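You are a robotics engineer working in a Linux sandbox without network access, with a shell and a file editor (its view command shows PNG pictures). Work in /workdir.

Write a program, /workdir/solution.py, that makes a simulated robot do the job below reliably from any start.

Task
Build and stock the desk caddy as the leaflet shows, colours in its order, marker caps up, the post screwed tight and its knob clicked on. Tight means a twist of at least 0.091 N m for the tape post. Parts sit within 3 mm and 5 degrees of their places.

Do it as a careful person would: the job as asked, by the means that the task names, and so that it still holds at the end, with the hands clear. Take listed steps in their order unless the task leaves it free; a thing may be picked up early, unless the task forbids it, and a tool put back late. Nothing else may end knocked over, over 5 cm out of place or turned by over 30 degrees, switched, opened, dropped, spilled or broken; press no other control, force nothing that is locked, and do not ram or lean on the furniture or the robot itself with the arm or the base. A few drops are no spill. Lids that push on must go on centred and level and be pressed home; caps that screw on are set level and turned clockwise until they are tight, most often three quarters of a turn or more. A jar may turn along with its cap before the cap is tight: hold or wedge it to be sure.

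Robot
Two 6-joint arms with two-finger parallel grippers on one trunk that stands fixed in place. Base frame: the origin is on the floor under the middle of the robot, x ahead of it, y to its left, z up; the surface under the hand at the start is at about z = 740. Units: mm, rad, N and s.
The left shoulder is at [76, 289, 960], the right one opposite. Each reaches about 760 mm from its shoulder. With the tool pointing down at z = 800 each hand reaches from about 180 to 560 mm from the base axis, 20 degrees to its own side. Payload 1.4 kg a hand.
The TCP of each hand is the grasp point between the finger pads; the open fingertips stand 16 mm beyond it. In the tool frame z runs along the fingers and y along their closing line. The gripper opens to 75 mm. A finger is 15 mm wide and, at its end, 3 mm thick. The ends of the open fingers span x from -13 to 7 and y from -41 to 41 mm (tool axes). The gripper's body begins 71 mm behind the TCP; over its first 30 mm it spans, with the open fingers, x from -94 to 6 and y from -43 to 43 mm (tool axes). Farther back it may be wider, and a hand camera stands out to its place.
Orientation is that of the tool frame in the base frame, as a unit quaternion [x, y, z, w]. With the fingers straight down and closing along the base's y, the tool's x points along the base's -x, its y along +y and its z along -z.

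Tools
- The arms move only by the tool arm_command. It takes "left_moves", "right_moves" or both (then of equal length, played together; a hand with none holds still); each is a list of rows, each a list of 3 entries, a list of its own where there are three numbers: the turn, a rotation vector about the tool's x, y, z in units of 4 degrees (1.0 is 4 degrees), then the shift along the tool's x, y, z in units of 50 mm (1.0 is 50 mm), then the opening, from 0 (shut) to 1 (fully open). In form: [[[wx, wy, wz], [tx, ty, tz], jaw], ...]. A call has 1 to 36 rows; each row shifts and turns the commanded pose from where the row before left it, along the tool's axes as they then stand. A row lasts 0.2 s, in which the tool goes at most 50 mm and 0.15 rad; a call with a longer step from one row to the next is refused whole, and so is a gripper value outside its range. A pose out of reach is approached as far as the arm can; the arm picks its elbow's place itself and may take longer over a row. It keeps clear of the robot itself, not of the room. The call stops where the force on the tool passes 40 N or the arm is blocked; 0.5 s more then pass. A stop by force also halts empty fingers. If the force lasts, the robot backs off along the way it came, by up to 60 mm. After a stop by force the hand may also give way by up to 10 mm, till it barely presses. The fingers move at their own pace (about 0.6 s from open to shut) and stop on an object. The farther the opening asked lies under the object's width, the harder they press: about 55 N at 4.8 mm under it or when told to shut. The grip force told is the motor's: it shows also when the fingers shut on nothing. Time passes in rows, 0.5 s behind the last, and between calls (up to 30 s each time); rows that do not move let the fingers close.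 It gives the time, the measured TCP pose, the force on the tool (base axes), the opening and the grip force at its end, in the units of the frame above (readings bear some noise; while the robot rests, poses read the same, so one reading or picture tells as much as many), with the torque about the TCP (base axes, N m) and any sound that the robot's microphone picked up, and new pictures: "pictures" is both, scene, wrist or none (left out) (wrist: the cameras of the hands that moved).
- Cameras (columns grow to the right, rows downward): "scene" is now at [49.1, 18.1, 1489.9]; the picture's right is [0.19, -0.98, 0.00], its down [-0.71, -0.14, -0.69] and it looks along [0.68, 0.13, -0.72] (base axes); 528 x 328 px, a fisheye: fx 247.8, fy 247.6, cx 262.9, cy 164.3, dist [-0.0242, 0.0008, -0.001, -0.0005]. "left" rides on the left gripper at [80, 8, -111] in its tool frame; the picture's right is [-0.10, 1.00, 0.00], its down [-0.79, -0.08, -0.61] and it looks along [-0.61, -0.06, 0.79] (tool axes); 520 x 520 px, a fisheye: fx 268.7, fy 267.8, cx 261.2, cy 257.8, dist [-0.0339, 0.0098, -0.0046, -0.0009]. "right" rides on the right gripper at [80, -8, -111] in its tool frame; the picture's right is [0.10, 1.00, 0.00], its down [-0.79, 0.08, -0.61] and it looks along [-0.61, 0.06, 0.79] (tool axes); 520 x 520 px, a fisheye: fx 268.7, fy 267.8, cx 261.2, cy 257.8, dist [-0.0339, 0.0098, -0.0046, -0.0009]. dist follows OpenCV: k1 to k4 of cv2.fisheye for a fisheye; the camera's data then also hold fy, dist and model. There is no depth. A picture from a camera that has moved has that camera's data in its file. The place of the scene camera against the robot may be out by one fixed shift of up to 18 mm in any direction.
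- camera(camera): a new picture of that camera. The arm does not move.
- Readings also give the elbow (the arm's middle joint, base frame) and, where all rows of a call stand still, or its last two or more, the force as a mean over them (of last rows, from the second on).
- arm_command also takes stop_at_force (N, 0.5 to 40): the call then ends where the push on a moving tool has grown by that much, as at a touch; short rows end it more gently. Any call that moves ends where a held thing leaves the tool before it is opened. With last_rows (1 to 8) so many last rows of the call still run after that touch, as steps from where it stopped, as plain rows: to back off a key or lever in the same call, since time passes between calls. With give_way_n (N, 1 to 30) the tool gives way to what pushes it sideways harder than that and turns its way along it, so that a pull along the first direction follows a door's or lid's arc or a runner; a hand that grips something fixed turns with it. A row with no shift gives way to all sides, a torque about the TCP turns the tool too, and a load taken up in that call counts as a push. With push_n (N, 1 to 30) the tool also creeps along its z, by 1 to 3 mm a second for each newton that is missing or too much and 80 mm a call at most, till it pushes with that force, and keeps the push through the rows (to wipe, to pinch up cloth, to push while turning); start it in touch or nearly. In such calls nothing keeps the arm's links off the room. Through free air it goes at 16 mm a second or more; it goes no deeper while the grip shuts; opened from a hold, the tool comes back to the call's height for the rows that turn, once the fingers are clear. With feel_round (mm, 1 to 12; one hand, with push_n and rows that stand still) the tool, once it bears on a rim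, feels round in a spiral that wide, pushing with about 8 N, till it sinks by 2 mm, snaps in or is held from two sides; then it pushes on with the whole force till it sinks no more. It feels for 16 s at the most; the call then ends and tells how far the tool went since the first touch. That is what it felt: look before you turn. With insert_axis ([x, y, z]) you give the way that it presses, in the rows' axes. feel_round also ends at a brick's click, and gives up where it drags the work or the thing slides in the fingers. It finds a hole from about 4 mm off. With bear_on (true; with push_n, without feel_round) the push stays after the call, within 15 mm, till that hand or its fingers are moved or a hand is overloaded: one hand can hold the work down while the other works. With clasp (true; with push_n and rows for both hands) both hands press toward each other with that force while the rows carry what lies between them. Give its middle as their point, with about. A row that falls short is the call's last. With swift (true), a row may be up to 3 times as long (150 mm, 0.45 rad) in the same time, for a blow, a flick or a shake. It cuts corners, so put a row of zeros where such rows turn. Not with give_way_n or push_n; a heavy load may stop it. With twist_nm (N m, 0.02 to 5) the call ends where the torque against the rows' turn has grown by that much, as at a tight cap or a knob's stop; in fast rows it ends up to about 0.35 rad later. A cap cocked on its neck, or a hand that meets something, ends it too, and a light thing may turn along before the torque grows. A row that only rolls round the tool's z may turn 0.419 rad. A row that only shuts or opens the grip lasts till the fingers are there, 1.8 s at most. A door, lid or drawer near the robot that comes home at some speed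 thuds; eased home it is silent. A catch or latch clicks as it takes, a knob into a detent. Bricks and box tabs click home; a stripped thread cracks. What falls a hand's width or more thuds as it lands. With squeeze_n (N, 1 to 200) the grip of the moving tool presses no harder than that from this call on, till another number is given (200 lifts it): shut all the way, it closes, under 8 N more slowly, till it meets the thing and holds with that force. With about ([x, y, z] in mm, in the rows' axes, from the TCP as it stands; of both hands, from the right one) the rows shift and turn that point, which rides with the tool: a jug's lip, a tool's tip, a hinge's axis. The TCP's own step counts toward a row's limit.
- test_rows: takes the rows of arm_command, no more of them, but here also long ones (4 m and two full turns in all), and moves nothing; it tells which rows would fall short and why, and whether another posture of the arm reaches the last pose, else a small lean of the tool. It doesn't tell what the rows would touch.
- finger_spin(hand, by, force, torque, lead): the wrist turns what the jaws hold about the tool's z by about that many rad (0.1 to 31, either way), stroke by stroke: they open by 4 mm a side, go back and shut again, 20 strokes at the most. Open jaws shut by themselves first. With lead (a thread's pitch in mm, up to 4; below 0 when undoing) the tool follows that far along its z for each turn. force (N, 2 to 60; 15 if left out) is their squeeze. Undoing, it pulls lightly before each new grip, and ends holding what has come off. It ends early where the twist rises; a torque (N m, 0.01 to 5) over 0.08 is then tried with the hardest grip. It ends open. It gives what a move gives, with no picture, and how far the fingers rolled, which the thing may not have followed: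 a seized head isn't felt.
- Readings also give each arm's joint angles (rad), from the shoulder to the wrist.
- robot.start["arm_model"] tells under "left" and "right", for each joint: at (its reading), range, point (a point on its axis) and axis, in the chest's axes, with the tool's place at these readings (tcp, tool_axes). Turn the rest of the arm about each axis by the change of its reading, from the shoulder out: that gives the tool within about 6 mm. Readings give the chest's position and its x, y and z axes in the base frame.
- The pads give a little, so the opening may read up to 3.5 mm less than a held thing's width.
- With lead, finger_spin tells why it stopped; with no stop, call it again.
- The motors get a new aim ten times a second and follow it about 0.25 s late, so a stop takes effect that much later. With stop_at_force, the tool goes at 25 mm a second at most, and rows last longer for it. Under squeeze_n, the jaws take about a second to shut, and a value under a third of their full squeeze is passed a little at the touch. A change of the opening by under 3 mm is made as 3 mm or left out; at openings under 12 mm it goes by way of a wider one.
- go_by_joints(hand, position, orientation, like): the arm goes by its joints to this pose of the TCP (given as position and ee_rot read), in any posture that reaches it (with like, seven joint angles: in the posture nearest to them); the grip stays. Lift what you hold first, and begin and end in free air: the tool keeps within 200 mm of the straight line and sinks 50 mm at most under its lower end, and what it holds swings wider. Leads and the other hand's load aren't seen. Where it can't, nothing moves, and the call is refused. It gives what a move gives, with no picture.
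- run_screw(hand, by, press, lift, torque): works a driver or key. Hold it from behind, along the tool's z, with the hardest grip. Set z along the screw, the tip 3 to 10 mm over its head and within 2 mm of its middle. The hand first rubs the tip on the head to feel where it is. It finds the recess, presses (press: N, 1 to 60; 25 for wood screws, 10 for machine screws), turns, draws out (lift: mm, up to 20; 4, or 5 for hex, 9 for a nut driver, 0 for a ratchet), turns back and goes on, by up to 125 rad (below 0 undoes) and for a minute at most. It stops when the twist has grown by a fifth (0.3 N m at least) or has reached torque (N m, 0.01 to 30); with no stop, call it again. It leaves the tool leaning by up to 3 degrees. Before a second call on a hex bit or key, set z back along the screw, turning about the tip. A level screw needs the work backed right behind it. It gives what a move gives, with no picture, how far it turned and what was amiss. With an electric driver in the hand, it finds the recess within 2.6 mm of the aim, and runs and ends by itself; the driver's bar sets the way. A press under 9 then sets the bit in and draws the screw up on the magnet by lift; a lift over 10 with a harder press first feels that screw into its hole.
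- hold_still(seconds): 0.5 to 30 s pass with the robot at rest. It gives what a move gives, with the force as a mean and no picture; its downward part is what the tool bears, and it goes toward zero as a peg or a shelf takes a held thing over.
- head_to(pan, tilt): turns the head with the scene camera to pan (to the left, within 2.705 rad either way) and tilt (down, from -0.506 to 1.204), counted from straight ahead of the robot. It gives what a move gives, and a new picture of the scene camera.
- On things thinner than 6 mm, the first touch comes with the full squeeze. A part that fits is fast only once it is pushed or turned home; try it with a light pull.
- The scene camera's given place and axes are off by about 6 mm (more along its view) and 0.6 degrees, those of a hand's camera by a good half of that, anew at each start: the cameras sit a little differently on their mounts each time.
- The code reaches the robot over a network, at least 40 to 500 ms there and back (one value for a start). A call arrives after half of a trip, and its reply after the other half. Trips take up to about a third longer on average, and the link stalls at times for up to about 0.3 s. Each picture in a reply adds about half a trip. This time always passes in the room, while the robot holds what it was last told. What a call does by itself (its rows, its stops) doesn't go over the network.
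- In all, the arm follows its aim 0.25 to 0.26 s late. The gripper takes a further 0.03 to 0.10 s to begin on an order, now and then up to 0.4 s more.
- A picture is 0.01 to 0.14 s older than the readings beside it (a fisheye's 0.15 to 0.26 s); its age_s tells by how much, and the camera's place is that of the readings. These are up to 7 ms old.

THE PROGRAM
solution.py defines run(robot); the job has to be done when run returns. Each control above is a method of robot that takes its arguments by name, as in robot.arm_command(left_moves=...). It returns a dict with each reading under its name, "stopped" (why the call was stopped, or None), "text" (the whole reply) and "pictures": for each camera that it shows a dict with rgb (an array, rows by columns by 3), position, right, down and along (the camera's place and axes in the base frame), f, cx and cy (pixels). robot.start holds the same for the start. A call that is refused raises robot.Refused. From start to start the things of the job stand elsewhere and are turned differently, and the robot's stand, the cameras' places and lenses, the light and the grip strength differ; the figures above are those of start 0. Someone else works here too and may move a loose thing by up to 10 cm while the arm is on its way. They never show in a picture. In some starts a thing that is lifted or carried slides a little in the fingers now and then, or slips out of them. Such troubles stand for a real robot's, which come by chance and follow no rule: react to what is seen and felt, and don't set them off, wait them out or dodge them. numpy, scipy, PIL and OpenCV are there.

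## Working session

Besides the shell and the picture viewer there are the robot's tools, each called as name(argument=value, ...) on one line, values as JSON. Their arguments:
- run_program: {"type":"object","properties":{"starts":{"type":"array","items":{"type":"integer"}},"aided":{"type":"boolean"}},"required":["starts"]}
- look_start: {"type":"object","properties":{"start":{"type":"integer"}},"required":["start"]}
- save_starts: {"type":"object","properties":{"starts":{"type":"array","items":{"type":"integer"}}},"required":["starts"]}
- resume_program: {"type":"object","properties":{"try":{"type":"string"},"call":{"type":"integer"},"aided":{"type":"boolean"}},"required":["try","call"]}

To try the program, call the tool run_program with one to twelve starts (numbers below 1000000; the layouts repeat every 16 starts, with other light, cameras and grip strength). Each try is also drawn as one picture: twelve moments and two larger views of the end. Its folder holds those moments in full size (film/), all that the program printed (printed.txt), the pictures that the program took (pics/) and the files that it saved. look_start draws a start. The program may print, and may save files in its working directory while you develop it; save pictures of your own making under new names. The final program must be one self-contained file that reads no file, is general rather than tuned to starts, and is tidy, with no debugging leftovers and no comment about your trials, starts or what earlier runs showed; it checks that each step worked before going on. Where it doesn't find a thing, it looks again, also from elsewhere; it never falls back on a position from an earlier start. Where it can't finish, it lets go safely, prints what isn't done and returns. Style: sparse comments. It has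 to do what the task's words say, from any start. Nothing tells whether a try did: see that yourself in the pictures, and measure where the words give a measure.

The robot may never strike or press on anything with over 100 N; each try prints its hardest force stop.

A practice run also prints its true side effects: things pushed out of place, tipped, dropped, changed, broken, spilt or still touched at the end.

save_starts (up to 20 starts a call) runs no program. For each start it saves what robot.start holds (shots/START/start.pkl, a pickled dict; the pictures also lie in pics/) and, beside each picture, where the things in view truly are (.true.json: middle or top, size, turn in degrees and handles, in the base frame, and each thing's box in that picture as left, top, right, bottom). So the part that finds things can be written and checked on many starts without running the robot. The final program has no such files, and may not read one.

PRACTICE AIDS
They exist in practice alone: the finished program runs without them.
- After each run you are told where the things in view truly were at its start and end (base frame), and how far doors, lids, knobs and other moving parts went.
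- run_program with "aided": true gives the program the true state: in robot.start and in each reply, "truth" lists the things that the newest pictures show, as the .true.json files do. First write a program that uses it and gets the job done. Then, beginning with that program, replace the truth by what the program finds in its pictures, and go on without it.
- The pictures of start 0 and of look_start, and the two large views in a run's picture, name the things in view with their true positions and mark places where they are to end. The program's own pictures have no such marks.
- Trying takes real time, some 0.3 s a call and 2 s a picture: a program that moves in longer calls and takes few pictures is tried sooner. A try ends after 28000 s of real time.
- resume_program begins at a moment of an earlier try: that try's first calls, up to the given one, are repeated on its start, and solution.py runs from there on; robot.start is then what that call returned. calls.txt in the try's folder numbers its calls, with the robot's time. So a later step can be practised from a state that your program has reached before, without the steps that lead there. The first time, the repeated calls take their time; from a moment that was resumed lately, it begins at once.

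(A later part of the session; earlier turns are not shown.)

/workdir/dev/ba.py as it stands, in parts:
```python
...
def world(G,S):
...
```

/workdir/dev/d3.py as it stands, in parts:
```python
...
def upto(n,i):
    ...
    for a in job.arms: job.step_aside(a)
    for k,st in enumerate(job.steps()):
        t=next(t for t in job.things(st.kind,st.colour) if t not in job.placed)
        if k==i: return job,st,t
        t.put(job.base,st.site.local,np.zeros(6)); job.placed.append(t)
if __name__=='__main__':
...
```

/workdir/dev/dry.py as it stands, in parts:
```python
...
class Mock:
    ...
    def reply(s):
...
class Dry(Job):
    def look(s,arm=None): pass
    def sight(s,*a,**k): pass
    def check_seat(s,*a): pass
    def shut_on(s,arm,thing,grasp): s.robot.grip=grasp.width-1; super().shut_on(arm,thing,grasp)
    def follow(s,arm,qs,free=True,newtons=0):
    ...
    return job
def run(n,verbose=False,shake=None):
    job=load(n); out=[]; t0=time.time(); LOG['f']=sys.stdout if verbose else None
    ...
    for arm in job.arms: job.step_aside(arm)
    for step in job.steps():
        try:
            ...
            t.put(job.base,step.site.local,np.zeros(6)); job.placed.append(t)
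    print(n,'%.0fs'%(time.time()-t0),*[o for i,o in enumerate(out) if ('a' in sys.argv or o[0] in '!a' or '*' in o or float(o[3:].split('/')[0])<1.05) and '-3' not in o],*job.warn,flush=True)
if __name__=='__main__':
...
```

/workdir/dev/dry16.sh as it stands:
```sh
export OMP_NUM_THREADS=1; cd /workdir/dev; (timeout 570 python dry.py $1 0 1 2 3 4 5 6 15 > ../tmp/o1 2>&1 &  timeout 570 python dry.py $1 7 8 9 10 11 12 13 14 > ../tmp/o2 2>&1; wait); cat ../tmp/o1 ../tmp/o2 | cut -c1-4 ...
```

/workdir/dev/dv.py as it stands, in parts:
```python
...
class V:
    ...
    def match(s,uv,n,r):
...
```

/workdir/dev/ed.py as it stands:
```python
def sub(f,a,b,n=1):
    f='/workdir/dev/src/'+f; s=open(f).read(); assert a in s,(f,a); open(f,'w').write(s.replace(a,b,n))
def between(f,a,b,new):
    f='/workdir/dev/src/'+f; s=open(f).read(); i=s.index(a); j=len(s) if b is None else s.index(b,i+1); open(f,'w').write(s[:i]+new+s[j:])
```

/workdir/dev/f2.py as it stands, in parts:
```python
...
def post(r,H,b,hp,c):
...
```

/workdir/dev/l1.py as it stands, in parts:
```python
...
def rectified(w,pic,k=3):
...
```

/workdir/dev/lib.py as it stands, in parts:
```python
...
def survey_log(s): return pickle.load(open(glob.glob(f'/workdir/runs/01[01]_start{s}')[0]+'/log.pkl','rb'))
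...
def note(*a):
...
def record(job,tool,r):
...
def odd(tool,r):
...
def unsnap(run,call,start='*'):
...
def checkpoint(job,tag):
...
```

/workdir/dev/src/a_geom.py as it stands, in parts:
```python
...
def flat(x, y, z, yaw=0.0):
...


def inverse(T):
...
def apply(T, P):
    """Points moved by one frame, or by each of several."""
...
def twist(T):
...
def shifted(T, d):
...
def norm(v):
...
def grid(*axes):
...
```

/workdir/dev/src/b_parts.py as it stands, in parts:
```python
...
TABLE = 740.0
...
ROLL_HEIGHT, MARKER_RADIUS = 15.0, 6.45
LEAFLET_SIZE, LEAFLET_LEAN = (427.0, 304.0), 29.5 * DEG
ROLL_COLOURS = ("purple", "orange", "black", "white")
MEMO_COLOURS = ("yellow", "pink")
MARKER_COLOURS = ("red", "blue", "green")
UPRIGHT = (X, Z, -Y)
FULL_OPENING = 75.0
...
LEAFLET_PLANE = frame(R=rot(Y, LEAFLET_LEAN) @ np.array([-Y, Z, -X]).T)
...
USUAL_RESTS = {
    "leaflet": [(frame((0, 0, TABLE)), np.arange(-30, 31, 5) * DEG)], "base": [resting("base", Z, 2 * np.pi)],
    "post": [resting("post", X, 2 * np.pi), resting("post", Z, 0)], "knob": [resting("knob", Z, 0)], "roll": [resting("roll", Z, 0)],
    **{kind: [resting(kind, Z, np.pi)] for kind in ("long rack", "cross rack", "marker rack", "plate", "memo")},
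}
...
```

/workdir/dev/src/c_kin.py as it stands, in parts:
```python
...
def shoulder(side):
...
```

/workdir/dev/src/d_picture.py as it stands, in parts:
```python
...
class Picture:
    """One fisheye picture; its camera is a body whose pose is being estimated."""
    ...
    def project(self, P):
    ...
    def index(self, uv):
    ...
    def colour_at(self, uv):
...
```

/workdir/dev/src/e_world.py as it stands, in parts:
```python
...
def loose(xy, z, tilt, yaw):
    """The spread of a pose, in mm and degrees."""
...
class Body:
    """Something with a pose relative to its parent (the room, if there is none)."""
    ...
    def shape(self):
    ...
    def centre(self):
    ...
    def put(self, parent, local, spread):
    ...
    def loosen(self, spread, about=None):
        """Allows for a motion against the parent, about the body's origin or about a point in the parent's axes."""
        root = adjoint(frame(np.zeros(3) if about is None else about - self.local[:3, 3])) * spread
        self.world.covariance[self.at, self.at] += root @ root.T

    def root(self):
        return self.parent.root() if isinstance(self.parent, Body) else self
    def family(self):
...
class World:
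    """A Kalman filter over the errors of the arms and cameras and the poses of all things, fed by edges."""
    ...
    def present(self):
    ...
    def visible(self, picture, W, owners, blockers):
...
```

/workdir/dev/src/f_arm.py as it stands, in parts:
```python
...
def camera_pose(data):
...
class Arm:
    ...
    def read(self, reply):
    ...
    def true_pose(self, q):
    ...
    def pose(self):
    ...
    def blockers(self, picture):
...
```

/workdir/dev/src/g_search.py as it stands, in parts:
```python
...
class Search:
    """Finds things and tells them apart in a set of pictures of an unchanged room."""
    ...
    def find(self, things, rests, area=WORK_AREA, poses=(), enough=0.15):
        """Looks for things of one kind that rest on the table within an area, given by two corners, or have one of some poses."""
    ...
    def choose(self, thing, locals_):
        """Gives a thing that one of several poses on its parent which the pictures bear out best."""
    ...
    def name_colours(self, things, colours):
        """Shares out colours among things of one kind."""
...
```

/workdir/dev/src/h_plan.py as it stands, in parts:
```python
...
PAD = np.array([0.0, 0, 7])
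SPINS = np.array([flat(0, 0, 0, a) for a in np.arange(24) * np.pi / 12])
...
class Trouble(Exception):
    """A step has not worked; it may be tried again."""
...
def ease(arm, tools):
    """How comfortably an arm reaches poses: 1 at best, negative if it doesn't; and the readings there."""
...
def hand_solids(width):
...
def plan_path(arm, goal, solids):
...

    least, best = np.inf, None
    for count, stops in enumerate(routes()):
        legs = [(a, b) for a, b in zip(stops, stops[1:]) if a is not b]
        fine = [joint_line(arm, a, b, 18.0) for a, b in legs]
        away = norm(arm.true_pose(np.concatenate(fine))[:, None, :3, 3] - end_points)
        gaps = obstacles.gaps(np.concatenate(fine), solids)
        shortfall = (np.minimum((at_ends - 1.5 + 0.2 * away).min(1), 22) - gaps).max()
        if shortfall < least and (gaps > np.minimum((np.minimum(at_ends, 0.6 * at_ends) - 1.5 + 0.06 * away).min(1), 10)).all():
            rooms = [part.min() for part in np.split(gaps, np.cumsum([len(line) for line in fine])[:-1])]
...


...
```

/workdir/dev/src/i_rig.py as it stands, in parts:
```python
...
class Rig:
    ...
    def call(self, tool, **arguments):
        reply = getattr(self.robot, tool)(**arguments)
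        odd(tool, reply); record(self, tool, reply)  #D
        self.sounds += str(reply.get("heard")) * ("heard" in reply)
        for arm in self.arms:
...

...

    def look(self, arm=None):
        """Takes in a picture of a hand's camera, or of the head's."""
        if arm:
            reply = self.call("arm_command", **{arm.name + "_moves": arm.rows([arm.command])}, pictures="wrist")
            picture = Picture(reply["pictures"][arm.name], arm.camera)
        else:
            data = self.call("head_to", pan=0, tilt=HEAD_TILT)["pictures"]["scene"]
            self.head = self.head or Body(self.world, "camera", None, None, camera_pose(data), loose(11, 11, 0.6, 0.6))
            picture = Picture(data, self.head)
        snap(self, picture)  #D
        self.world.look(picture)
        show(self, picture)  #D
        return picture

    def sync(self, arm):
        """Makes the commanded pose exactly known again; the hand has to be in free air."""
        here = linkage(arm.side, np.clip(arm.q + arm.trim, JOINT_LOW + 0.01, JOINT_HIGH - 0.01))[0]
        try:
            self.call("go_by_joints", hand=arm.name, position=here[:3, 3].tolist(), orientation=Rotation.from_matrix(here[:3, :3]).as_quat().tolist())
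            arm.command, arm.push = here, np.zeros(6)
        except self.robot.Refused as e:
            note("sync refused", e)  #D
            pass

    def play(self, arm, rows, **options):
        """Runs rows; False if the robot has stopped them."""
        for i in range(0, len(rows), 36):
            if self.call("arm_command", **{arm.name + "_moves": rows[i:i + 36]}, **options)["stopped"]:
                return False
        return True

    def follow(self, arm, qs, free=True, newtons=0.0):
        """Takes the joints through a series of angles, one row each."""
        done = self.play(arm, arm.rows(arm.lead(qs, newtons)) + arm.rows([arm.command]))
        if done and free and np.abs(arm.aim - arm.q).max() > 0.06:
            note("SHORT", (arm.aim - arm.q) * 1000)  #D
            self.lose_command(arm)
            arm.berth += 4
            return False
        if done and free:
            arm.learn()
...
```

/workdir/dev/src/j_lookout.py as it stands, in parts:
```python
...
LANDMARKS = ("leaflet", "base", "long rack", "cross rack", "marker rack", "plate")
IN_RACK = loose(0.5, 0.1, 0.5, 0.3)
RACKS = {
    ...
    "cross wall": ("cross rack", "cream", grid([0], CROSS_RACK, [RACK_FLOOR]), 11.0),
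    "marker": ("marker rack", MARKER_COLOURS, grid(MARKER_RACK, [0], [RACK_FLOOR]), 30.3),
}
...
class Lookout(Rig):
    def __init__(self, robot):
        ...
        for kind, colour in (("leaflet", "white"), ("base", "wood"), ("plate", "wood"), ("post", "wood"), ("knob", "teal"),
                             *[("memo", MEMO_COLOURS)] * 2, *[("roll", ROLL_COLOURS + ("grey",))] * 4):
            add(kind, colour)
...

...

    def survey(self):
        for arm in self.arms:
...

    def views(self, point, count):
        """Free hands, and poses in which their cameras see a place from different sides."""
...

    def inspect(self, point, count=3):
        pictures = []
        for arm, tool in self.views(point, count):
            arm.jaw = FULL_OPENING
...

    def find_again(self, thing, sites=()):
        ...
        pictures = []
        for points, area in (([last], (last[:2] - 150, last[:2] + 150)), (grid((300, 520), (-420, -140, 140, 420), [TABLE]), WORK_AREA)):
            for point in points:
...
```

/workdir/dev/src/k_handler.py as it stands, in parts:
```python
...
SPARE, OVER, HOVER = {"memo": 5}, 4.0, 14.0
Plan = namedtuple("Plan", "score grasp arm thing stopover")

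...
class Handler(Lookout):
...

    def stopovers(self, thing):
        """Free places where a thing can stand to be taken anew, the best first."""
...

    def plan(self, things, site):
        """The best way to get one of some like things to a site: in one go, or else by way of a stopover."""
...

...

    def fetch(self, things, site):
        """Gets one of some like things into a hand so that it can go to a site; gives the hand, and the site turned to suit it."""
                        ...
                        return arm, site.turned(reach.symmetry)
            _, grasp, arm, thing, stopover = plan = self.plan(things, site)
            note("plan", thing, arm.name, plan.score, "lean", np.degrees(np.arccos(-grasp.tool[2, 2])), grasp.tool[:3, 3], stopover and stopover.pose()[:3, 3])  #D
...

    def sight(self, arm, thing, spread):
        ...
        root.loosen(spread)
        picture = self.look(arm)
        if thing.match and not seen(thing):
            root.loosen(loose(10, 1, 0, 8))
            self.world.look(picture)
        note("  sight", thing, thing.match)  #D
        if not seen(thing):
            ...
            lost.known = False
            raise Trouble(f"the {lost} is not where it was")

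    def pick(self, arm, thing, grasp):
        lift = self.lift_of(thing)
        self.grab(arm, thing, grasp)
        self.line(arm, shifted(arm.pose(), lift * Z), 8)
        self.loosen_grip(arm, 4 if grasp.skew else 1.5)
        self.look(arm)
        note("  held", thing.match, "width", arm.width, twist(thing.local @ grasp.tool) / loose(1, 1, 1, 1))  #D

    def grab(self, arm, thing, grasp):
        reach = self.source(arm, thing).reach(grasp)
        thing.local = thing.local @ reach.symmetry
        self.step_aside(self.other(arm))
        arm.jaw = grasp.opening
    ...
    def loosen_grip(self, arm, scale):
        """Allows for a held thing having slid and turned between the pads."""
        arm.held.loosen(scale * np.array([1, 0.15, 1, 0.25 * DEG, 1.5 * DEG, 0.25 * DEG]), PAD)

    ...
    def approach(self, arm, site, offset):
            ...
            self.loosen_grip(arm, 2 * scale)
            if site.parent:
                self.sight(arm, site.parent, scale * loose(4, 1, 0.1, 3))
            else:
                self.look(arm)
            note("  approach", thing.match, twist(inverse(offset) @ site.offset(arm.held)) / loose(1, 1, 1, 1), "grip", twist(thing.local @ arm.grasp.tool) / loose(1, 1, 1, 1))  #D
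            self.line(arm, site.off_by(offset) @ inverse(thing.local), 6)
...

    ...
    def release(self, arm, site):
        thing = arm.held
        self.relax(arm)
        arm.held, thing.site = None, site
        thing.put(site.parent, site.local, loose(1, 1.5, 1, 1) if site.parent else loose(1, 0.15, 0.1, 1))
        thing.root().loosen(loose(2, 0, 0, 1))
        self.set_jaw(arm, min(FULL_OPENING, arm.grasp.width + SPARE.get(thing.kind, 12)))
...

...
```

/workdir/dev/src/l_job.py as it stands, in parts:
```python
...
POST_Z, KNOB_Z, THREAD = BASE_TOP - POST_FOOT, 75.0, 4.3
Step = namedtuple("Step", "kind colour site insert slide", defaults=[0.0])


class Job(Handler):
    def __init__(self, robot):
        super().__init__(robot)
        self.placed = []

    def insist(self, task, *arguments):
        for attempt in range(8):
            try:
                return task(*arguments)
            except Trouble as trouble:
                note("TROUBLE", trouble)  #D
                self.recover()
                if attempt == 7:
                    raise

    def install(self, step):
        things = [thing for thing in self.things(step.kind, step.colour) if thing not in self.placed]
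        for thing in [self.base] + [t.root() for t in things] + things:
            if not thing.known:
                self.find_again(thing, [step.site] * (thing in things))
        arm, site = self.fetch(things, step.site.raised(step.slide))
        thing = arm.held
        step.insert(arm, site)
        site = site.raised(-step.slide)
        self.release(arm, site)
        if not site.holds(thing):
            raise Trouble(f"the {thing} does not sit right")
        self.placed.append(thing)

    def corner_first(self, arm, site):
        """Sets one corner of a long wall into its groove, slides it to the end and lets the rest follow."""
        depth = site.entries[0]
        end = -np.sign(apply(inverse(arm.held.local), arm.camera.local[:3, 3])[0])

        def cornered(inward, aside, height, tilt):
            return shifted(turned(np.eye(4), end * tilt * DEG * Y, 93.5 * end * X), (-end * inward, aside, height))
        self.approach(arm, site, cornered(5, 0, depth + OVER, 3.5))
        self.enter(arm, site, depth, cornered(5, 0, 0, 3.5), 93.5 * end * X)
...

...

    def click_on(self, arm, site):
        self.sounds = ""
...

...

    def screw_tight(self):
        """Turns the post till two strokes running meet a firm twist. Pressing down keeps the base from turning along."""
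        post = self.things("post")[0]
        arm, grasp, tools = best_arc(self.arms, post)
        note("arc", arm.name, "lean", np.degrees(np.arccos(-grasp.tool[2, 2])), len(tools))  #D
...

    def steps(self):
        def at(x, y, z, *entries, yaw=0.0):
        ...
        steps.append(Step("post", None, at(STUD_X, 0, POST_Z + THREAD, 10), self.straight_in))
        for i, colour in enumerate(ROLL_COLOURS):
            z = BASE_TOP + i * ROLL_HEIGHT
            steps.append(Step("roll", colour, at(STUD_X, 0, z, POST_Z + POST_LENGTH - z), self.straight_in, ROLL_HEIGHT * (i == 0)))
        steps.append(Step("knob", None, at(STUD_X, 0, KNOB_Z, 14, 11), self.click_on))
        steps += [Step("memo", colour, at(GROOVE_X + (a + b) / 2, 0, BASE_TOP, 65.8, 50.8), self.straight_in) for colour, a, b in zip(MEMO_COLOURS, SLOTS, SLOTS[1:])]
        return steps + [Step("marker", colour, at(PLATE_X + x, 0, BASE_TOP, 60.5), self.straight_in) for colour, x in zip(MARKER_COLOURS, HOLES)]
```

View /workdir/tmp/a.png

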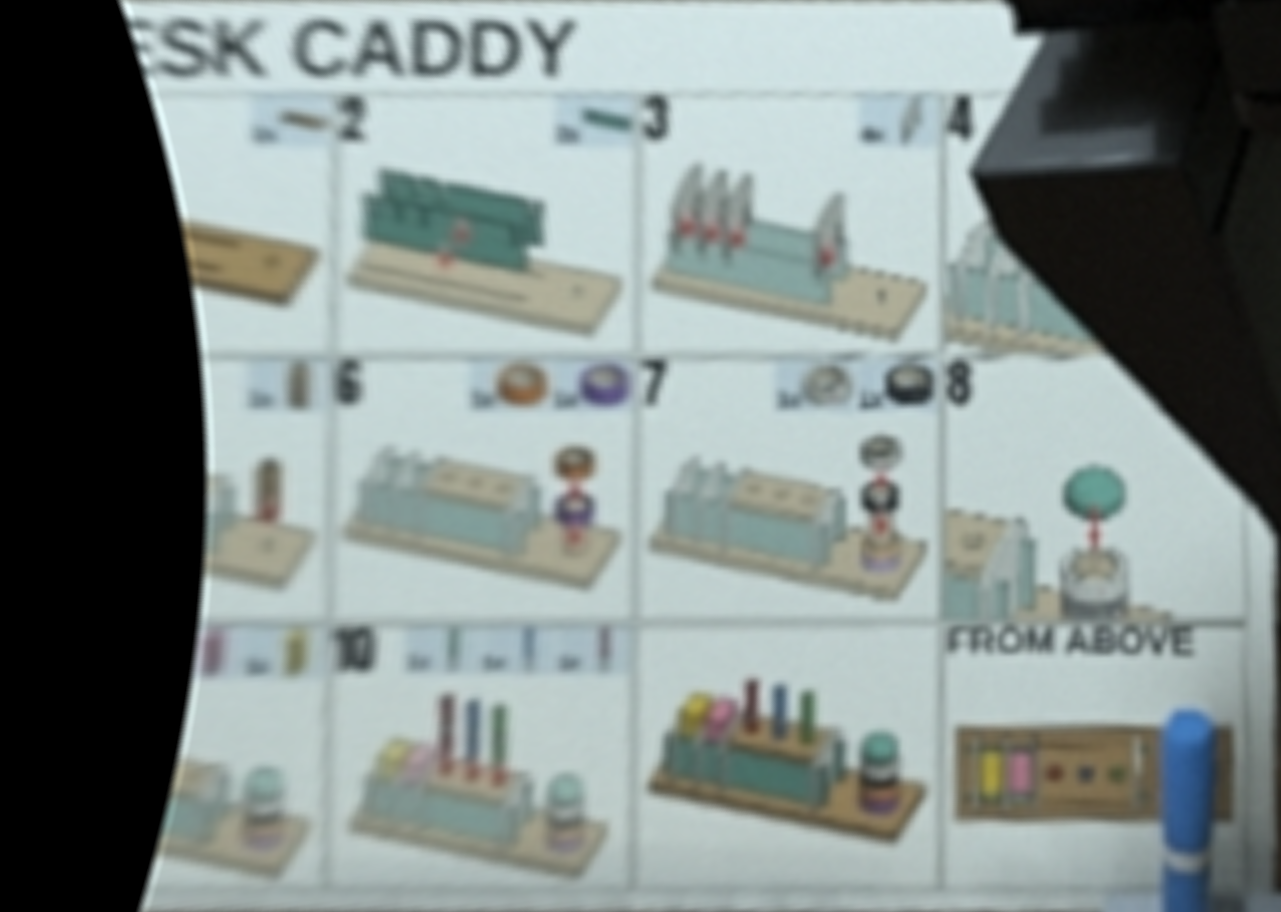

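```bash
cd /workdir/dev; cat t3.py run16.sh; python - <<'E'
from l1 import *
w,pic=unsnap(29,20,6); w.look(pic); im=rectified(w,pic).astype(float)
paper=np.median(im[560:610,660:700].reshape(-1,3),0); print(paper)
for n,(x,y) in dict(purple=(575,517),orange=(575,472),black=(880,506),white=(880,462),yellow=(697,713),pink=(721,718),y2=(991,773),p2=(1022,773),red=(447,725),blue=(473,728),green=(499,733),r2=(751,703),b2=(780,708),g2=(807,714)).items():
    print(n,np.round([x/3-213.5,304-y/3],1),im[y-3:y+4,x-3:x+4].mean((0,1))/paper)
E
```

```text
from lib import *
def inventory(w):
    ch=loose(0.5,0.1,0.4,0.3); I={}
    for k,c in (('leaflet','white'),('base','wood'),('long rack','grey'),('cross rack','grey'),('marker rack','grey'),('plate','wood'),('knob','teal'),('post','wood')): I[k]=[w.add(k,c)]
    I['long wall']=[w.add('long wall','teal',I['long rack'][0],frame((0,y,4)),ch) for y in (-21,21)]
    I['cross wall']=[w.add('cross wall','cream',I['cross rack'][0],frame((0,y,4)),ch) for y in (-57,-19,19,57)]
    I['marker']=[w.add('marker',MARKER_COLOURS,I['marker rack'][0],frame((x,0,4)),ch) for x in (-46,0,46)]
    I['memo']=[w.add('memo',MEMO_COLOURS) for c in MEMO_COLOURS]; I['roll']=[w.add('roll',ROLL_COLOURS+('grey',)) for _ in range(4)]
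    return I
def survey(s,verbose=True):
    L=survey_log(s); start=L[-1][2]; w=World(); arms={h:Arm(w,h,start) for h in ('left','right')}; t0=time.time()
    I=inventory(w); r=L[1][2]
    for a in arms.values(): a.read(r)
    d=r['pictures']['scene']; pic=Picture(d,Body(w,'camera',None,None,camera_pose(d),loose(11,11,0.6,0.6))); q=[]; pics=[pic]
    w.look(pic); S=Search(w,pics)
    for k in ('leaflet','base','long rack','cross rack','marker rack',"plate"):
        S.find(I[k],USUAL_RESTS[k],enough=0.15); q.append(k[:2]+' '+'/'.join('%.2f'%v for v in S.last))
    w.look(pic); q.append('%.0fs'%(time.time()-t0))
    for tag,cmd,r in L[2:-1]:
        for a in arms.values(): a.read(r)
        for h,d in r.get('pictures',{}).items():
            pics.append(Picture(d,arms[h].camera)); w.look(pics[-1]); m=[t.match.fits for t in w.things if t.match]; q.append('%d/%d'%(sum(m),len(m)))
    S=Search(w,pics); q.append('%.0fs'%(time.time()-t0))
    for k in ('leaflet','base','long rack','cross rack','marker rack','plate',"memo","knob","post","roll"):
        if I[k][0].known: continue
        S.find(I[k],USUAL_RESTS[k],enough=0.15); q.append(k[:2]+' '+'/'.join('%.2f'%v for v in S.last))
    for t in I['long wall']: S.choose(t,[t.local,t.local@flat(0,0,0,np.pi)]); q.append('%.2f:%.2f'%tuple(S.last))
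    for k,c in (('roll',ROLL_COLOURS),('memo',MEMO_COLOURS),('marker',MARKER_COLOURS)):
        S.name_colours([t for t in I[k] if t.known],c); q.append(''.join(t.colour[0] for t in I[k] if t.known)); v=S.last/S.last.sum(1)[:,None]; q.append('%.2f'%v.max(1).min())
    T=truth_of(start); err=0
    for t in I['roll']+I['memo']:
        n=f'{t.colour} '+('tape roll' if t.kind=='roll' else 'memo block')
        if n in T: err=max(err,norm(t.centre()[:2]-T[n][0]['centre'][:2]))
    if verbose: print(s,'%.0fs'%(time.time()-t0),*q,'err %.1f'%err,flush=True)
    return w,arms,I,pics
if __name__=='__main__':
  for s in map(int,sys.argv[1:]):
    w,arms,I,pics=survey(s)
    save(draw(w,pics[0],k=1.5,box=(110,70,430,250)),f'../tmp/sc{s}.png')
    pickle.dump([(t.kind,t.colour,t.known,w.things.index(t.parent) if t.parent else None,t.local) for t in w.things],open(f'../tmp/lay{s%16}.pkl','wb'))
export OMP_NUM_THREADS=1 OPENBLAS_NUM_THREADS=1
timeout 570 python $1 16 17 18 19 20 21 22 23 > ../tmp/o1 2>&1 &
timeout 570 python $1 24 25 26 27 28 29 30 31 > ../tmp/o2 2>&1; wait; cat ../tmp/o1 ../tmp/o2
[191. 207. 206.]
purple [-21.8 131.7] [0.52 0.42 0.54]
orange [-21.8 146.7] [0.67 0.48 0.38]
black [ 79.8 135.3] [0.48 0.44 0.44]
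white [ 79.8 150. ] [0.73 0.7  0.69]
yellow [18.8 66.3] [0.75 0.64 0.3 ]
pink [26.8 64.7] [0.77 0.51 0.58]
y2 [116.8  46.3] [0.84 0.73 0.32]
p2 [127.2  46.3] [0.83 0.55 0.62]
red [-64.5  62.3] [0.57 0.52 0.52]
blue [-55.8  61.3] [0.51 0.55 0.59]
green [-47.2  59.7] [0.52 0.57 0.51]
r2 [36.8 69.7] [0.49 0.38 0.38]
b2 [46.5 68. ] [0.42 0.49 0.56]
g2 [55.5 66. ] [0.43 0.52 0.42]
```

```bash
cd /workdir/dev; python - <<'E'
from ed import *
s=open('src/g_search.py').read()
s+='''
    def read_order(self, leaflet, panels, colours):
        """The order in which the leaflet shows some colours, and how clear that is."""
        looks = np.array([(*COLOURS[colour][1], 0.4 * np.mean(COLOURS[colour][2])) for colour in colours])
        orders = np.array(list(permutations(range(len(colours)))))
        shifts, votes = grid(range(-4, 5), range(-4, 5), [0]), np.zeros(len(orders))
        for picture, places in product(self.pictures, panels):
            P = apply(leaflet.pose() @ LEAFLET_PLANE, np.c_[places, np.zeros(len(places))] + shifts[:, None])
            rim = P[[0, -1]].reshape(-1, 3)
            sharp = norm(np.diff(picture.project(P[0]), axis=0)).min() > 5
            if sharp and self.world.visible(picture, rim, np.zeros(len(rim)), self.world.blockers(picture, [leaflet])).all():
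                r, g, b = np.moveaxis(np.log(picture.colour_at(picture.project(P)) + 8), -1, 0)
                found = np.stack([r - g, b - g, 0.4 * g], -1)
                scores = np.einsum("spk,opk->so", found - found.mean(1, keepdims=True), (looks - looks.mean(0))[orders])
                on_ink = np.argsort(np.minimum(r, np.minimum(g, b)).mean(1) - norm(found[..., :2] - found[..., :2].mean(1, keepdims=True)).mean(1))[:12]
                votes += scores[on_ink].mean(0)
        second, first = np.argsort(votes)[-2:]
        return [colours[i] for i in orders[first]], votes[first] - votes[second]
'''
open('src/g_search.py','w').write(s)
sub('b_parts.py','''UPRIGHT = ''','''# Where the leaflet's panels draw the parts of a kind, in the order of their places on the caddy.
DRAWN = {
    "roll": [[(-21.8, 131.7), (-21.8, 146.7), (79.8, 135.3), (79.8, 150)]],
    "memo": [[(18.8, 66.3), (26.8, 64.7)], [(116.8, 46.3), (127.2, 46.3)]],
    "marker": [[(-64.5, 62.3), (-55.8, 61.3), (-47.2, 59.7)], [(36.8, 69.7), (46.5, 68), (55.5, 66)]],
}
UPRIGHT = ''')
E
cat > t4.py <<'E'
from t3 import *
def light(s):
    L=survey_log(s); start=L[-1][2]; w=World(); arms={h:Arm(w,h,start) for h in ('left','right')}
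    I=inventory(w); r=L[1][2]
    for a in arms.values(): a.read(r)
    d=r['pictures']['scene']; pic=Picture(d,Body(w,'camera',None,None,camera_pose(d),loose(11,11,0.6,0.6))); pics=[pic]
    w.look(pic); S=Search(w,pics)
    for k in ('leaflet','base','long rack','cross rack','marker rack',"plate"): S.find(I[k],USUAL_RESTS[k],enough=0.15)
    w.look(pic)
    for tag,cmd,r in L[2:-1]:
        for a in arms.values(): a.read(r)
        for h,d in r.get('pictures',{}).items(): pics.append(Picture(d,arms[h].camera)); w.look(pics[-1])
    S=Search(w,pics); out=[]
    for k,c in (('roll',ROLL_COLOURS),('memo',MEMO_COLOURS),('marker',MARKER_COLOURS)):
        o,m=S.read_order(I['leaflet'][0],DRAWN[k],c); out.append('%s %.2f'%(''.join(x[0] for x in o),m))
    print(s,*out,flush=True)
for s in sys.argv[1:]: light(int(s))
E
bash run16.sh t4.py
```

```text
16 pobw 0.42 yp 3.02 rbg 2.39
17 pobw 0.33 yp 0.99 rbg 0.26
18 pobw 0.36 yp 4.78 rbg 1.35
19 pobw 0.32 yp 1.22 rbg 0.36
20 pobw 0.80 yp 3.02 rbg 1.06
21 pobw 0.72 yp 2.58 rbg 0.67
22 pobw 0.66 yp 3.31 rbg 0.69
23 pobw 0.23 yp 1.19 rbg 0.55
24 pobw 0.52 yp 4.74 rbg 1.71
25 pobw 0.75 yp 3.17 rbg 1.22
26 pobw 0.57 yp 2.82 rbg 1.91
27 pobw 0.23 yp 3.26 rbg 0.30
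28 pobw 0.38 yp 4.95 rbg 1.66
29 pobw 0.53 yp 2.53 rbg 1.38
30 pobw 0.89 yp 2.80 rbg 0.90
31 pobw 0.76 yp 6.03 rbg 1.01
```

```bash
cd /workdir/dev; cat > e1.py <<'E'
from ed import *
f='b_parts.py'
between(f,'ROLL_COLOURS = ','# Where the leaflet','''PALETTES = {"roll": ("black", "orange", "purple", "white"), "memo": ("pink", "yellow"), "marker": ("blue", "green", "red")}
''')
f='e_world.py'
sub(f,'''        self.world.covariance[self.at, self.at] += root @ root.T
''','''        self.world.covariance[self.at, self.at] += root @ root.T
        return root @ root.T
''')
s=open('src/'+f).read()
s+='''
    def seek(self, picture, body, spread, about=None):
        """Looks for a body in a wider spread, which is taken back if it is not there either."""
        added = body.loosen(spread, about)
        self.look(picture)
        if not (body.match and body.match.fits):
            self.covariance[body.at, body.at] -= added
'''
open('src/'+f,'w').write(s)
f='h_plan.py'
sub(f,'''    least, best = np.inf, None
''','''    hand = np.concatenate([apply(local, solid.points) for solid, local, _ in solids])
    end_lows, least, best = apply(arm.true_pose(ends), hand)[..., 2].min(1), np.inf, None
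''')
sub(f,'''        away = norm(arm.true_pose(np.concatenate(fine))[:, None, :3, 3] - end_points)
        gaps = obstacles.gaps(np.concatenate(fine), solids)
        shortfall = (np.minimum((at_ends - 1.5 + 0.2 * away).min(1), 22) - gaps).max()
''','''        tools, gaps = arm.true_pose(np.concatenate(fine)), obstacles.gaps(np.concatenate(fine), solids)
        away, aside = (norm((tools[:, None, :3, 3] - end_points)[..., :n]) for n in (3, 2))
        too_low = np.minimum((end_lows + 0.8 * aside - 15).min(1), TABLE + 85) - apply(tools, hand)[..., 2].min(1)
        shortfall = max((np.minimum((at_ends - 1.5 + 0.2 * away).min(1), 22) - gaps).max(), 0.2 * too_low.max())
''')
f='i_rig.py'
sub(f,'''            data = self.call("head_to", pan=0, tilt=HEAD_TILT)["pictures"]["scene"]
''','''            data = (self.call("camera", camera="scene") if self.head else self.call("head_to", pan=0, tilt=HEAD_TILT))["pictures"]["scene"]
''')
sub(f,'''        odd(tool, reply); record(self, tool, reply)  #D
''','''        if tool == "camera": note("camera keys", list(reply))  #D
        if "left_position" not in reply:
            return reply
        odd(tool, reply); record(self, tool, reply)  #D
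''')
f='j_lookout.py'
sub(f,'"marker": ("marker rack", MARKER_COLOURS,','"marker": ("marker rack", PALETTES["marker"],')
sub(f,'''*[("memo", MEMO_COLOURS)] * 2, *[("roll", ROLL_COLOURS + ("grey",))] * 4)''','''*[("memo", PALETTES["memo"])] * 2, *[("roll", PALETTES["roll"] + ("grey",))] * 4)''')
sub(f,'''IN_RACK = ''','''LOOKOUTS = grid((300, 520), (-420, -140, 140, 420), [TABLE])
IN_RACK = ''')
between(f,'''    def survey(self):''','''    def views(''','''    def look(self, arm=None):
        picture = super().look(arm)
        for thing in self.world.things:
            if thing.parent is None and thing.match and thing.match.share > 0.7:
                thing.misses = 0 if thing.match.fits or thing.match.colour > 0.3 else thing.misses + 1
                if thing.misses: note("    miss", thing, thing.match, thing.misses, "far", norm(thing.centre() - picture.eye))  #D
        return picture

    def survey(self):
        """Finds all things; gives the pictures taken."""
        for arm in self.arms:
            self.step_aside(arm)
        pictures = [self.look()]
        self.find_missing(pictures, LANDMARKS)
        self.world.look(pictures[0])
        for arm in self.arms:
            for view, arm.jaw in zip(SURVEY, (FULL_OPENING, 35, 35, FULL_OPENING)):
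                self.travel(arm, tool_pose(arm.side, *view))
                pictures.append(self.look(arm))
            self.step_aside(arm)
        if not self.find_missing(pictures, USUAL_RESTS):
            pictures += [picture for point in LOOKOUTS for picture in self.inspect(point, 1)]
            if not self.find_missing(pictures, USUAL_RESTS):
                raise Trouble("not found: " + ", ".join(thing.kind for thing in self.world.things if not thing.known))
        search = Search(self.world, pictures)
        for wall in self.things("long wall"):
            search.choose(wall, [wall.local, wall.local @ SPINS[12]])
        for kind, colours in PALETTES.items():
            search.name_colours(self.things(kind), colours)
        return pictures

    def find_missing(self, pictures, kinds):
        search = Search(self.world, pictures)
        for kind in sorted(kinds, key=(LANDMARKS + ("memo", "knob", "post", "roll")).index):
            if not all(thing.known for thing in self.things(kind)):
                search.find(self.things(kind), USUAL_RESTS[kind])
                note("find", kind, np.array(search.last) * 100)  #D
        return all(thing.known for thing in self.world.things)

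    def read_leaflet(self, pictures):
        """The order of the colours of each kind."""
        leaflet = self.things("leaflet")[0]
        for _ in range(3):
            search = Search(self.world, pictures)
            readings = {kind: search.read_order(leaflet, DRAWN[kind], colours) for kind, colours in PALETTES.items()}
            note("leaflet", readings)  #D
            if min(clearness for _, clearness in readings.values()) > 0.1:
                return {kind: order for kind, (order, _) in readings.items()}
            pictures = pictures + self.inspect(apply(leaflet.pose() @ LEAFLET_PLANE, (20, 90, 0)))
        raise Trouble("the leaflet can't be read")

    def keep_track(self):
        """Follows up loose things that no longer show where they were."""
        self.look()
        for thing in self.world.present():
            if thing.parent is None and thing.misses >= 2:
                thing.loosen(loose(4, 0, 0, 3))
                self.inspect(thing.centre(), 1)
                note("check", thing, thing.match)  #D
                if not seen(thing):
                    try:
                        self.find_again(thing)
                    except Trouble:
                        thing.known, thing.misses = True, -1000

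''')
sub(f,'''(grid((300, 520), (-420, -140, 140, 420), [TABLE]), WORK_AREA)''','''(LOOKOUTS, WORK_AREA)''')
sub(f,'''        pictures = []
        for points, area''','''        pictures, thing.known = [], False
        for points, area''')
f='k_handler.py'
between(f,'''    def fetch(self''','''            _, grasp, arm, thing''','''    def fetch(self, things, site, afresh):
        """Gets one of some like things into a hand so that it can go to a site; gives the hand, and the site turned to suit it."""
        for attempt in range(6):
            for arm in self.arms:
                reach = arm.held in things and (attempt or not afresh) and self.target(arm, arm.held, site).reach(self.hold_of(arm))
                if reach:
                    return arm, site.turned(reach.symmetry)
''')
sub(f,'''            root.loosen(loose(10, 1, 0, 8))
            self.world.look(picture)
''','''            self.world.seek(picture, root, loose(10, 1, 0, 8))
''')
sub(f,'''            raise Trouble(f"the {lost} is not where it was")
''','''            raise Trouble(f"the {lost} is not where it was")
        return picture

    def watch_load(self, arm, picture):
        """Finds a held thing anew if it has slid in the fingers."""
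        thing, before = arm.held, arm.held.local
        for scale in (5, 12):
            if not seen(thing):
                self.world.seek(picture, thing, scale * GRIP_PLAY, PAD)
                note("  seek load", scale, thing.match, twist(thing.local @ inverse(before)) / loose(1, 1, 1, 1))  #D
        slide = twist(thing.local @ inverse(before))
        if norm(slide[:3]) > 5 or norm(slide[3:]) > 6 * DEG:
            raise Trouble(f"the {thing} has slid in the fingers")
''')
sub(f,'''arm.held.loosen(scale * np.array([1, 0.15, 1, 0.25 * DEG, 1.5 * DEG, 0.25 * DEG]), PAD)''','''arm.held.loosen(scale * GRIP_PLAY, PAD)''')
sub(f,'''Plan = namedtuple''','''GRIP_PLAY = np.array([1, 0.15, 1, 0.25 * DEG, 1.5 * DEG, 0.25 * DEG])
Plan = namedtuple''')
sub(f,'''        self.look(arm)
        note("  held"''','''        self.watch_load(arm, self.look(arm))
        note("  held"''')
sub(f,'''            if site.parent:
                self.sight(arm, site.parent, scale * loose(4, 1, 0.1, 3))
            else:
                self.look(arm)
''','''            self.watch_load(arm, self.sight(arm, site.parent, scale * loose(4, 1, 0.1, 3)) if site.parent else self.look(arm))
''')
sub(f,'''        self.look(arm)
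        self.report(arm, site, "seen")''','''        self.watch_load(arm, self.look(arm))
        self.report(arm, site, "seen")''')
sub(f,'''                self.relax(arm)
                low =''','''                self.relax(arm)
                if not arm.held and not arm.jaw:
                    self.set_jaw(arm, min(FULL_OPENING, arm.width + 15))
                low =''')
s=open('src/'+f).read()
s+='''
    def let_go(self, arm):
        """Sets a held thing down wherever there is room."""
        for site in self.stopovers(arm.held):
            reach = self.target(arm, arm.held, site).reach(self.hold_of(arm))
            if reach:
                self.lower(arm, site.turned(reach.symmetry))
                return self.release(arm, site.turned(reach.symmetry))
        self.lay_down(arm)

    def lay_down(self, arm):
        """Lowers a held thing, turned as it is, to the table at a free spot."""
        thing = arm.held
        for spot in self.free_spots(thing):
            for turn in SPINS[::3]:
                pose = turn @ thing.pose()
                P = apply(pose, thing.shape.points)
                pose = shifted(pose, np.append(spot - P[:, :2].mean(0), TABLE + 2 - P[:, 2].min()))
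                tool = pose @ inverse(thing.local)
                eases, qs = ease(arm, np.array([tool, shifted(tool, 40 * Z)]))
                if eases.min() > 0 and Obstacles(arm, other_arm=False).gaps(qs, hand_solids(FULL_OPENING)).min() > 0:
                    self.travel(arm, shifted(tool, 40 * Z))
                    self.line(arm, tool, 6, free=False)
                    arm.held, thing.parent, thing.local, thing.known = None, None, pose, False
                    self.set_jaw(arm, FULL_OPENING)
                    return self.line(arm, shifted(tool, 40 * Z), 8)
        raise Trouble(f"there is no place for the {thing}")
'''
open('src/'+f,'w').write(s)
between(f,'''    def stopovers(self''','''    def plan(''','''    def free_spots(self, thing):
        """Handy spots on the table with room for a thing, the best first."""
        obstacles = Obstacles(self.arms[0], thing.family(), other_arm=False).points
        spots = grid(np.arange(270, 520, 30), np.arange(-440, 441, 40))
        room = cKDTree(obstacles[obstacles[:, 2] < TABLE + 100, :2]).query(spots)[0] - thing.shape.radius
        merit = np.minimum(room, 70) - 0.2 * np.abs(np.min([norm(spots - shoulder(side)[:2]) for side in (1, -1)], 0) - 320)
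        merit[room < 20] = -np.inf
        for _ in range(8):
            if merit.max() > -np.inf:
                spot = spots[np.argmax(merit)]
                merit[norm(spots - spot) < 90] = -np.inf
                yield spot

    def stopovers(self, thing):
        """Free places where a thing can stand to be taken anew."""
        if thing.kind in RACKS:
            others = [t for t in self.world.present() if t.kind in RACKS and t is not thing]
            return [site for site in self.berths[thing.kind] if all(norm(t.pose()[:3, 3] - site.pose()[:3, 3]) > 15 for t in others)]
        return [Site(None, flat(*spot, 0, turn) @ rest, (0.0,)) for spot in self.free_spots(thing) for rest, turns in USUAL_RESTS[thing.kind]
                for turn in np.arange(0, max(turns[-1] - 0.01, 0.01), np.pi / 4)]

''')
f='l_job.py'
between(f,'''Step = namedtuple''','''    def corner_first''','''Step = namedtuple("Step", "kind colour site insert slide", defaults=[0.0])
ATTEMPTS = 9


class Job(Handler):
    def __init__(self, robot):
        super().__init__(robot)
        self.steps, self.placed, self.attempt = [], {}, 0

    def run(self):
        try:
            if not self.steps:  #D
              self.steps = self.list_steps(self.insist(self.read_leaflet, self.insist(self.survey)))  #D
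              checkpoint(self, 0)  #D
            for _ in range(2):
                for i in range(len(self.steps)):
                    if i not in self.placed:
                        self.insist(self.take_step, i)
                        checkpoint(self, i + 1)  #D
                self.insist(self.check_caddy)
        except (Trouble, self.robot.Refused) as trouble:
            print("Giving up:", trouble)
        self.stand_clear()
        undone = [" ".join(filter(None, step[1::-1])) for i, step in enumerate(self.steps) if i not in self.placed]
        print("Not done: " + (", ".join(undone) or "everything") if undone or not self.steps else "The caddy is built and stocked.")

    def insist(self, task, *arguments):
        for self.attempt in range(ATTEMPTS):
            try:
                if self.attempt:
                    self.recover()
                return task(*arguments)
            except Trouble as trouble:
                note("TROUBLE", trouble)  #D
                if self.attempt == ATTEMPTS - 1:
                    raise

    def stand_clear(self):
        for arm in self.arms:
            try:
                self.recover()
                self.insist(lambda: (arm.held and self.let_go(arm), self.step_aside(arm)))
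            except (Trouble, self.robot.Refused) as trouble:
                print(f"The {arm.name} hand is not clear:", trouble)

    def take_step(self, i):
        step = self.steps[i]
        things = [thing for thing in self.things(step.kind, step.colour) if thing not in self.placed.values()]
        if not any(arm.held for arm in self.arms):
            self.keep_track()
        for thing in [self.base] + [t.root() for t in things] + things:
            if not thing.known:
                self.find_again(thing, [step.site] * (thing in things))
        there = [thing for thing in things if thing.parent is self.base and step.site.holds(thing, 7 if step.kind == "post" else 3)]
        thing = there[0] if there and step.kind != "knob" else self.install(step, things)
        if step.kind == "post":
            self.screw_tight(thing)
        self.placed[i] = thing

    def install(self, step, things):
        arm, site = self.fetch(things, step.site.raised(step.slide), afresh=self.attempt % 4 == 3)
        thing = arm.held
        step.insert(arm, site)
        site = site.raised(-step.slide)
        self.release(arm, site)
        if not site.holds(thing):
            raise Trouble(f"the {thing} does not sit right")
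        return thing

    def check_caddy(self):
        """Looks at the caddy from several sides; what no view bears out counts as not placed."""
        doubts = {}
        for arm, tool in self.views(self.base.centre() + 40 * Z, 3):
            self.travel(arm, tool)
            self.sight(arm, self.base, loose(3, 0, 0, 2))
            for i, thing in self.placed.items():
                if thing.match and thing.match.share > 0.3:
                    doubts[i] = doubts.get(i, True) and not thing.match.fits
            note("final", *[f"{thing.kind[:4]}:{thing.match.edges:.2f}/{thing.match.share:.1f}" for thing in self.placed.values() if thing.match])  #D
        note("doubts", [str(self.placed[i]) for i in doubts if doubts[i]])  #D
        note("errors", *[np.array(self.steps[i].site.error(thing)) for i, thing in self.placed.items()])  #D

''')
sub(f,'''    def screw_tight(self):''','''    def screw_tight(self, post):''')
sub(f,'''        post = self.things("post")[0]
''','')
sub(f,'''    def steps(self):''','''    def list_steps(self, order):''')
sub(f,'enumerate(ROLL_COLOURS)','enumerate(order["roll"])')
sub(f,'zip(MEMO_COLOURS,','zip(order["memo"],')
sub(f,'zip(MARKER_COLOURS,','zip(order["marker"],')
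sub(f,'''self.straight_in, ROLL_HEIGHT * (i == 0)))''','''*[(self.straight_in,), (self.let_slide, ROLL_HEIGHT)][i == 0]))''')
sub(f,'''    def click_on(''','''    def let_slide(self, arm, site):
        """For a roll whose seat lies too deep for the fingers: it slides the last bit down the post."""
        self.lower(arm, site, 2)

    def click_on(''')
sub(f,'''            for _ in range(2):
                for i in range(len(self.steps)):''','''            for _ in range(1):
                for i in range(len(self.steps)):''')
E
python e1.py; sed -i 's/^def run(n,verbose=False,shake=None):/ORDER=dict(roll=("purple","orange","black","white"),memo=("yellow","pink"),marker=("red","blue","green"))\nlib.checkpoint=lambda *a:None\n&/' dry.py; python - <<'E'
s=open('/workdir/dev/dry.py').read()
a=s.index('    for step in job.steps():'); b=s.index("    print(n,'%.0fs'")
s=s[:a]+'''    job.steps=job.list_steps(ORDER)
    for i,step in enumerate(job.steps):
        try:
            job.take_step(i)
        except Trouble as e:
            out.append('!!%s!!'%str(e).replace('no hand can bring the','NO').replace("can't be had the right way",'LOOP')); t=next(t for t in job.things(step.kind,step.colour) if t not in job.placed.values())
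            for a in job.arms:
                a.held=None; a.command=job.robot.T[a.name]=tool_pose(a.side,*ASIDE); a.read(job.robot.reply())
            t.put(job.base,step.site.local,np.zeros(6)); job.placed[i]=t
    try: job.check_caddy(); job.stand_clear()
    except Trouble as e: out.append('!!end %s'%e)
'''+s[b:]
s=s.replace("    def check_seat(s,*a): pass","    def check_seat(s,*a): pass\n    def watch_load(s,*a): pass")
open('/workdir/dev/dry.py','w').write(s)
for f in ('d1.py','d3.py'):
    s=open('/workdir/dev/'+f).read().replace('job.steps()','job.list_steps(ORDER)').replace('not in job.placed','not in job.placed.values()').replace('job.placed.append(t)','job.placed[len(job.placed)]=t'); open('/workdir/dev/'+f,'w').write(s)
s=open('/workdir/dev/lib.py').read()
s+="\nROLL_COLOURS,MEMO_COLOURS,MARKER_COLOURS=(PALETTES[k] for k in('roll','memo','marker'))\n"
open('/workdir/dev/lib.py','w').write(s)
E
bash dry16.sh
```

```text
0 21s poR1.4/100* roR0.9/10
1 16s poR1.9/119*
2 20s poR2.4/80*
3 12s loR0.4/50 plL0.4/19 meL0.1/29 meL0.8/29 maR0.8/50
4 23s poR2.6/80* roR0.5/45
5 12s
6 11s meL1.2/40*
15 13s
7 21s loL0.7/50 crL2.6/10* plL-1.5/40* plL0.6/45 poR1.2/119* meL1.9/0* meL1.0/50
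8 29s poR1.6/100*
9 10s maR1.0/50
10 26s loL1.0/19 loL0.9/29 poR2.2/90*
11 11s loR1.0/50 plL0.8/19
12 12s
13 18s poR3.0/50*
14 12s
```

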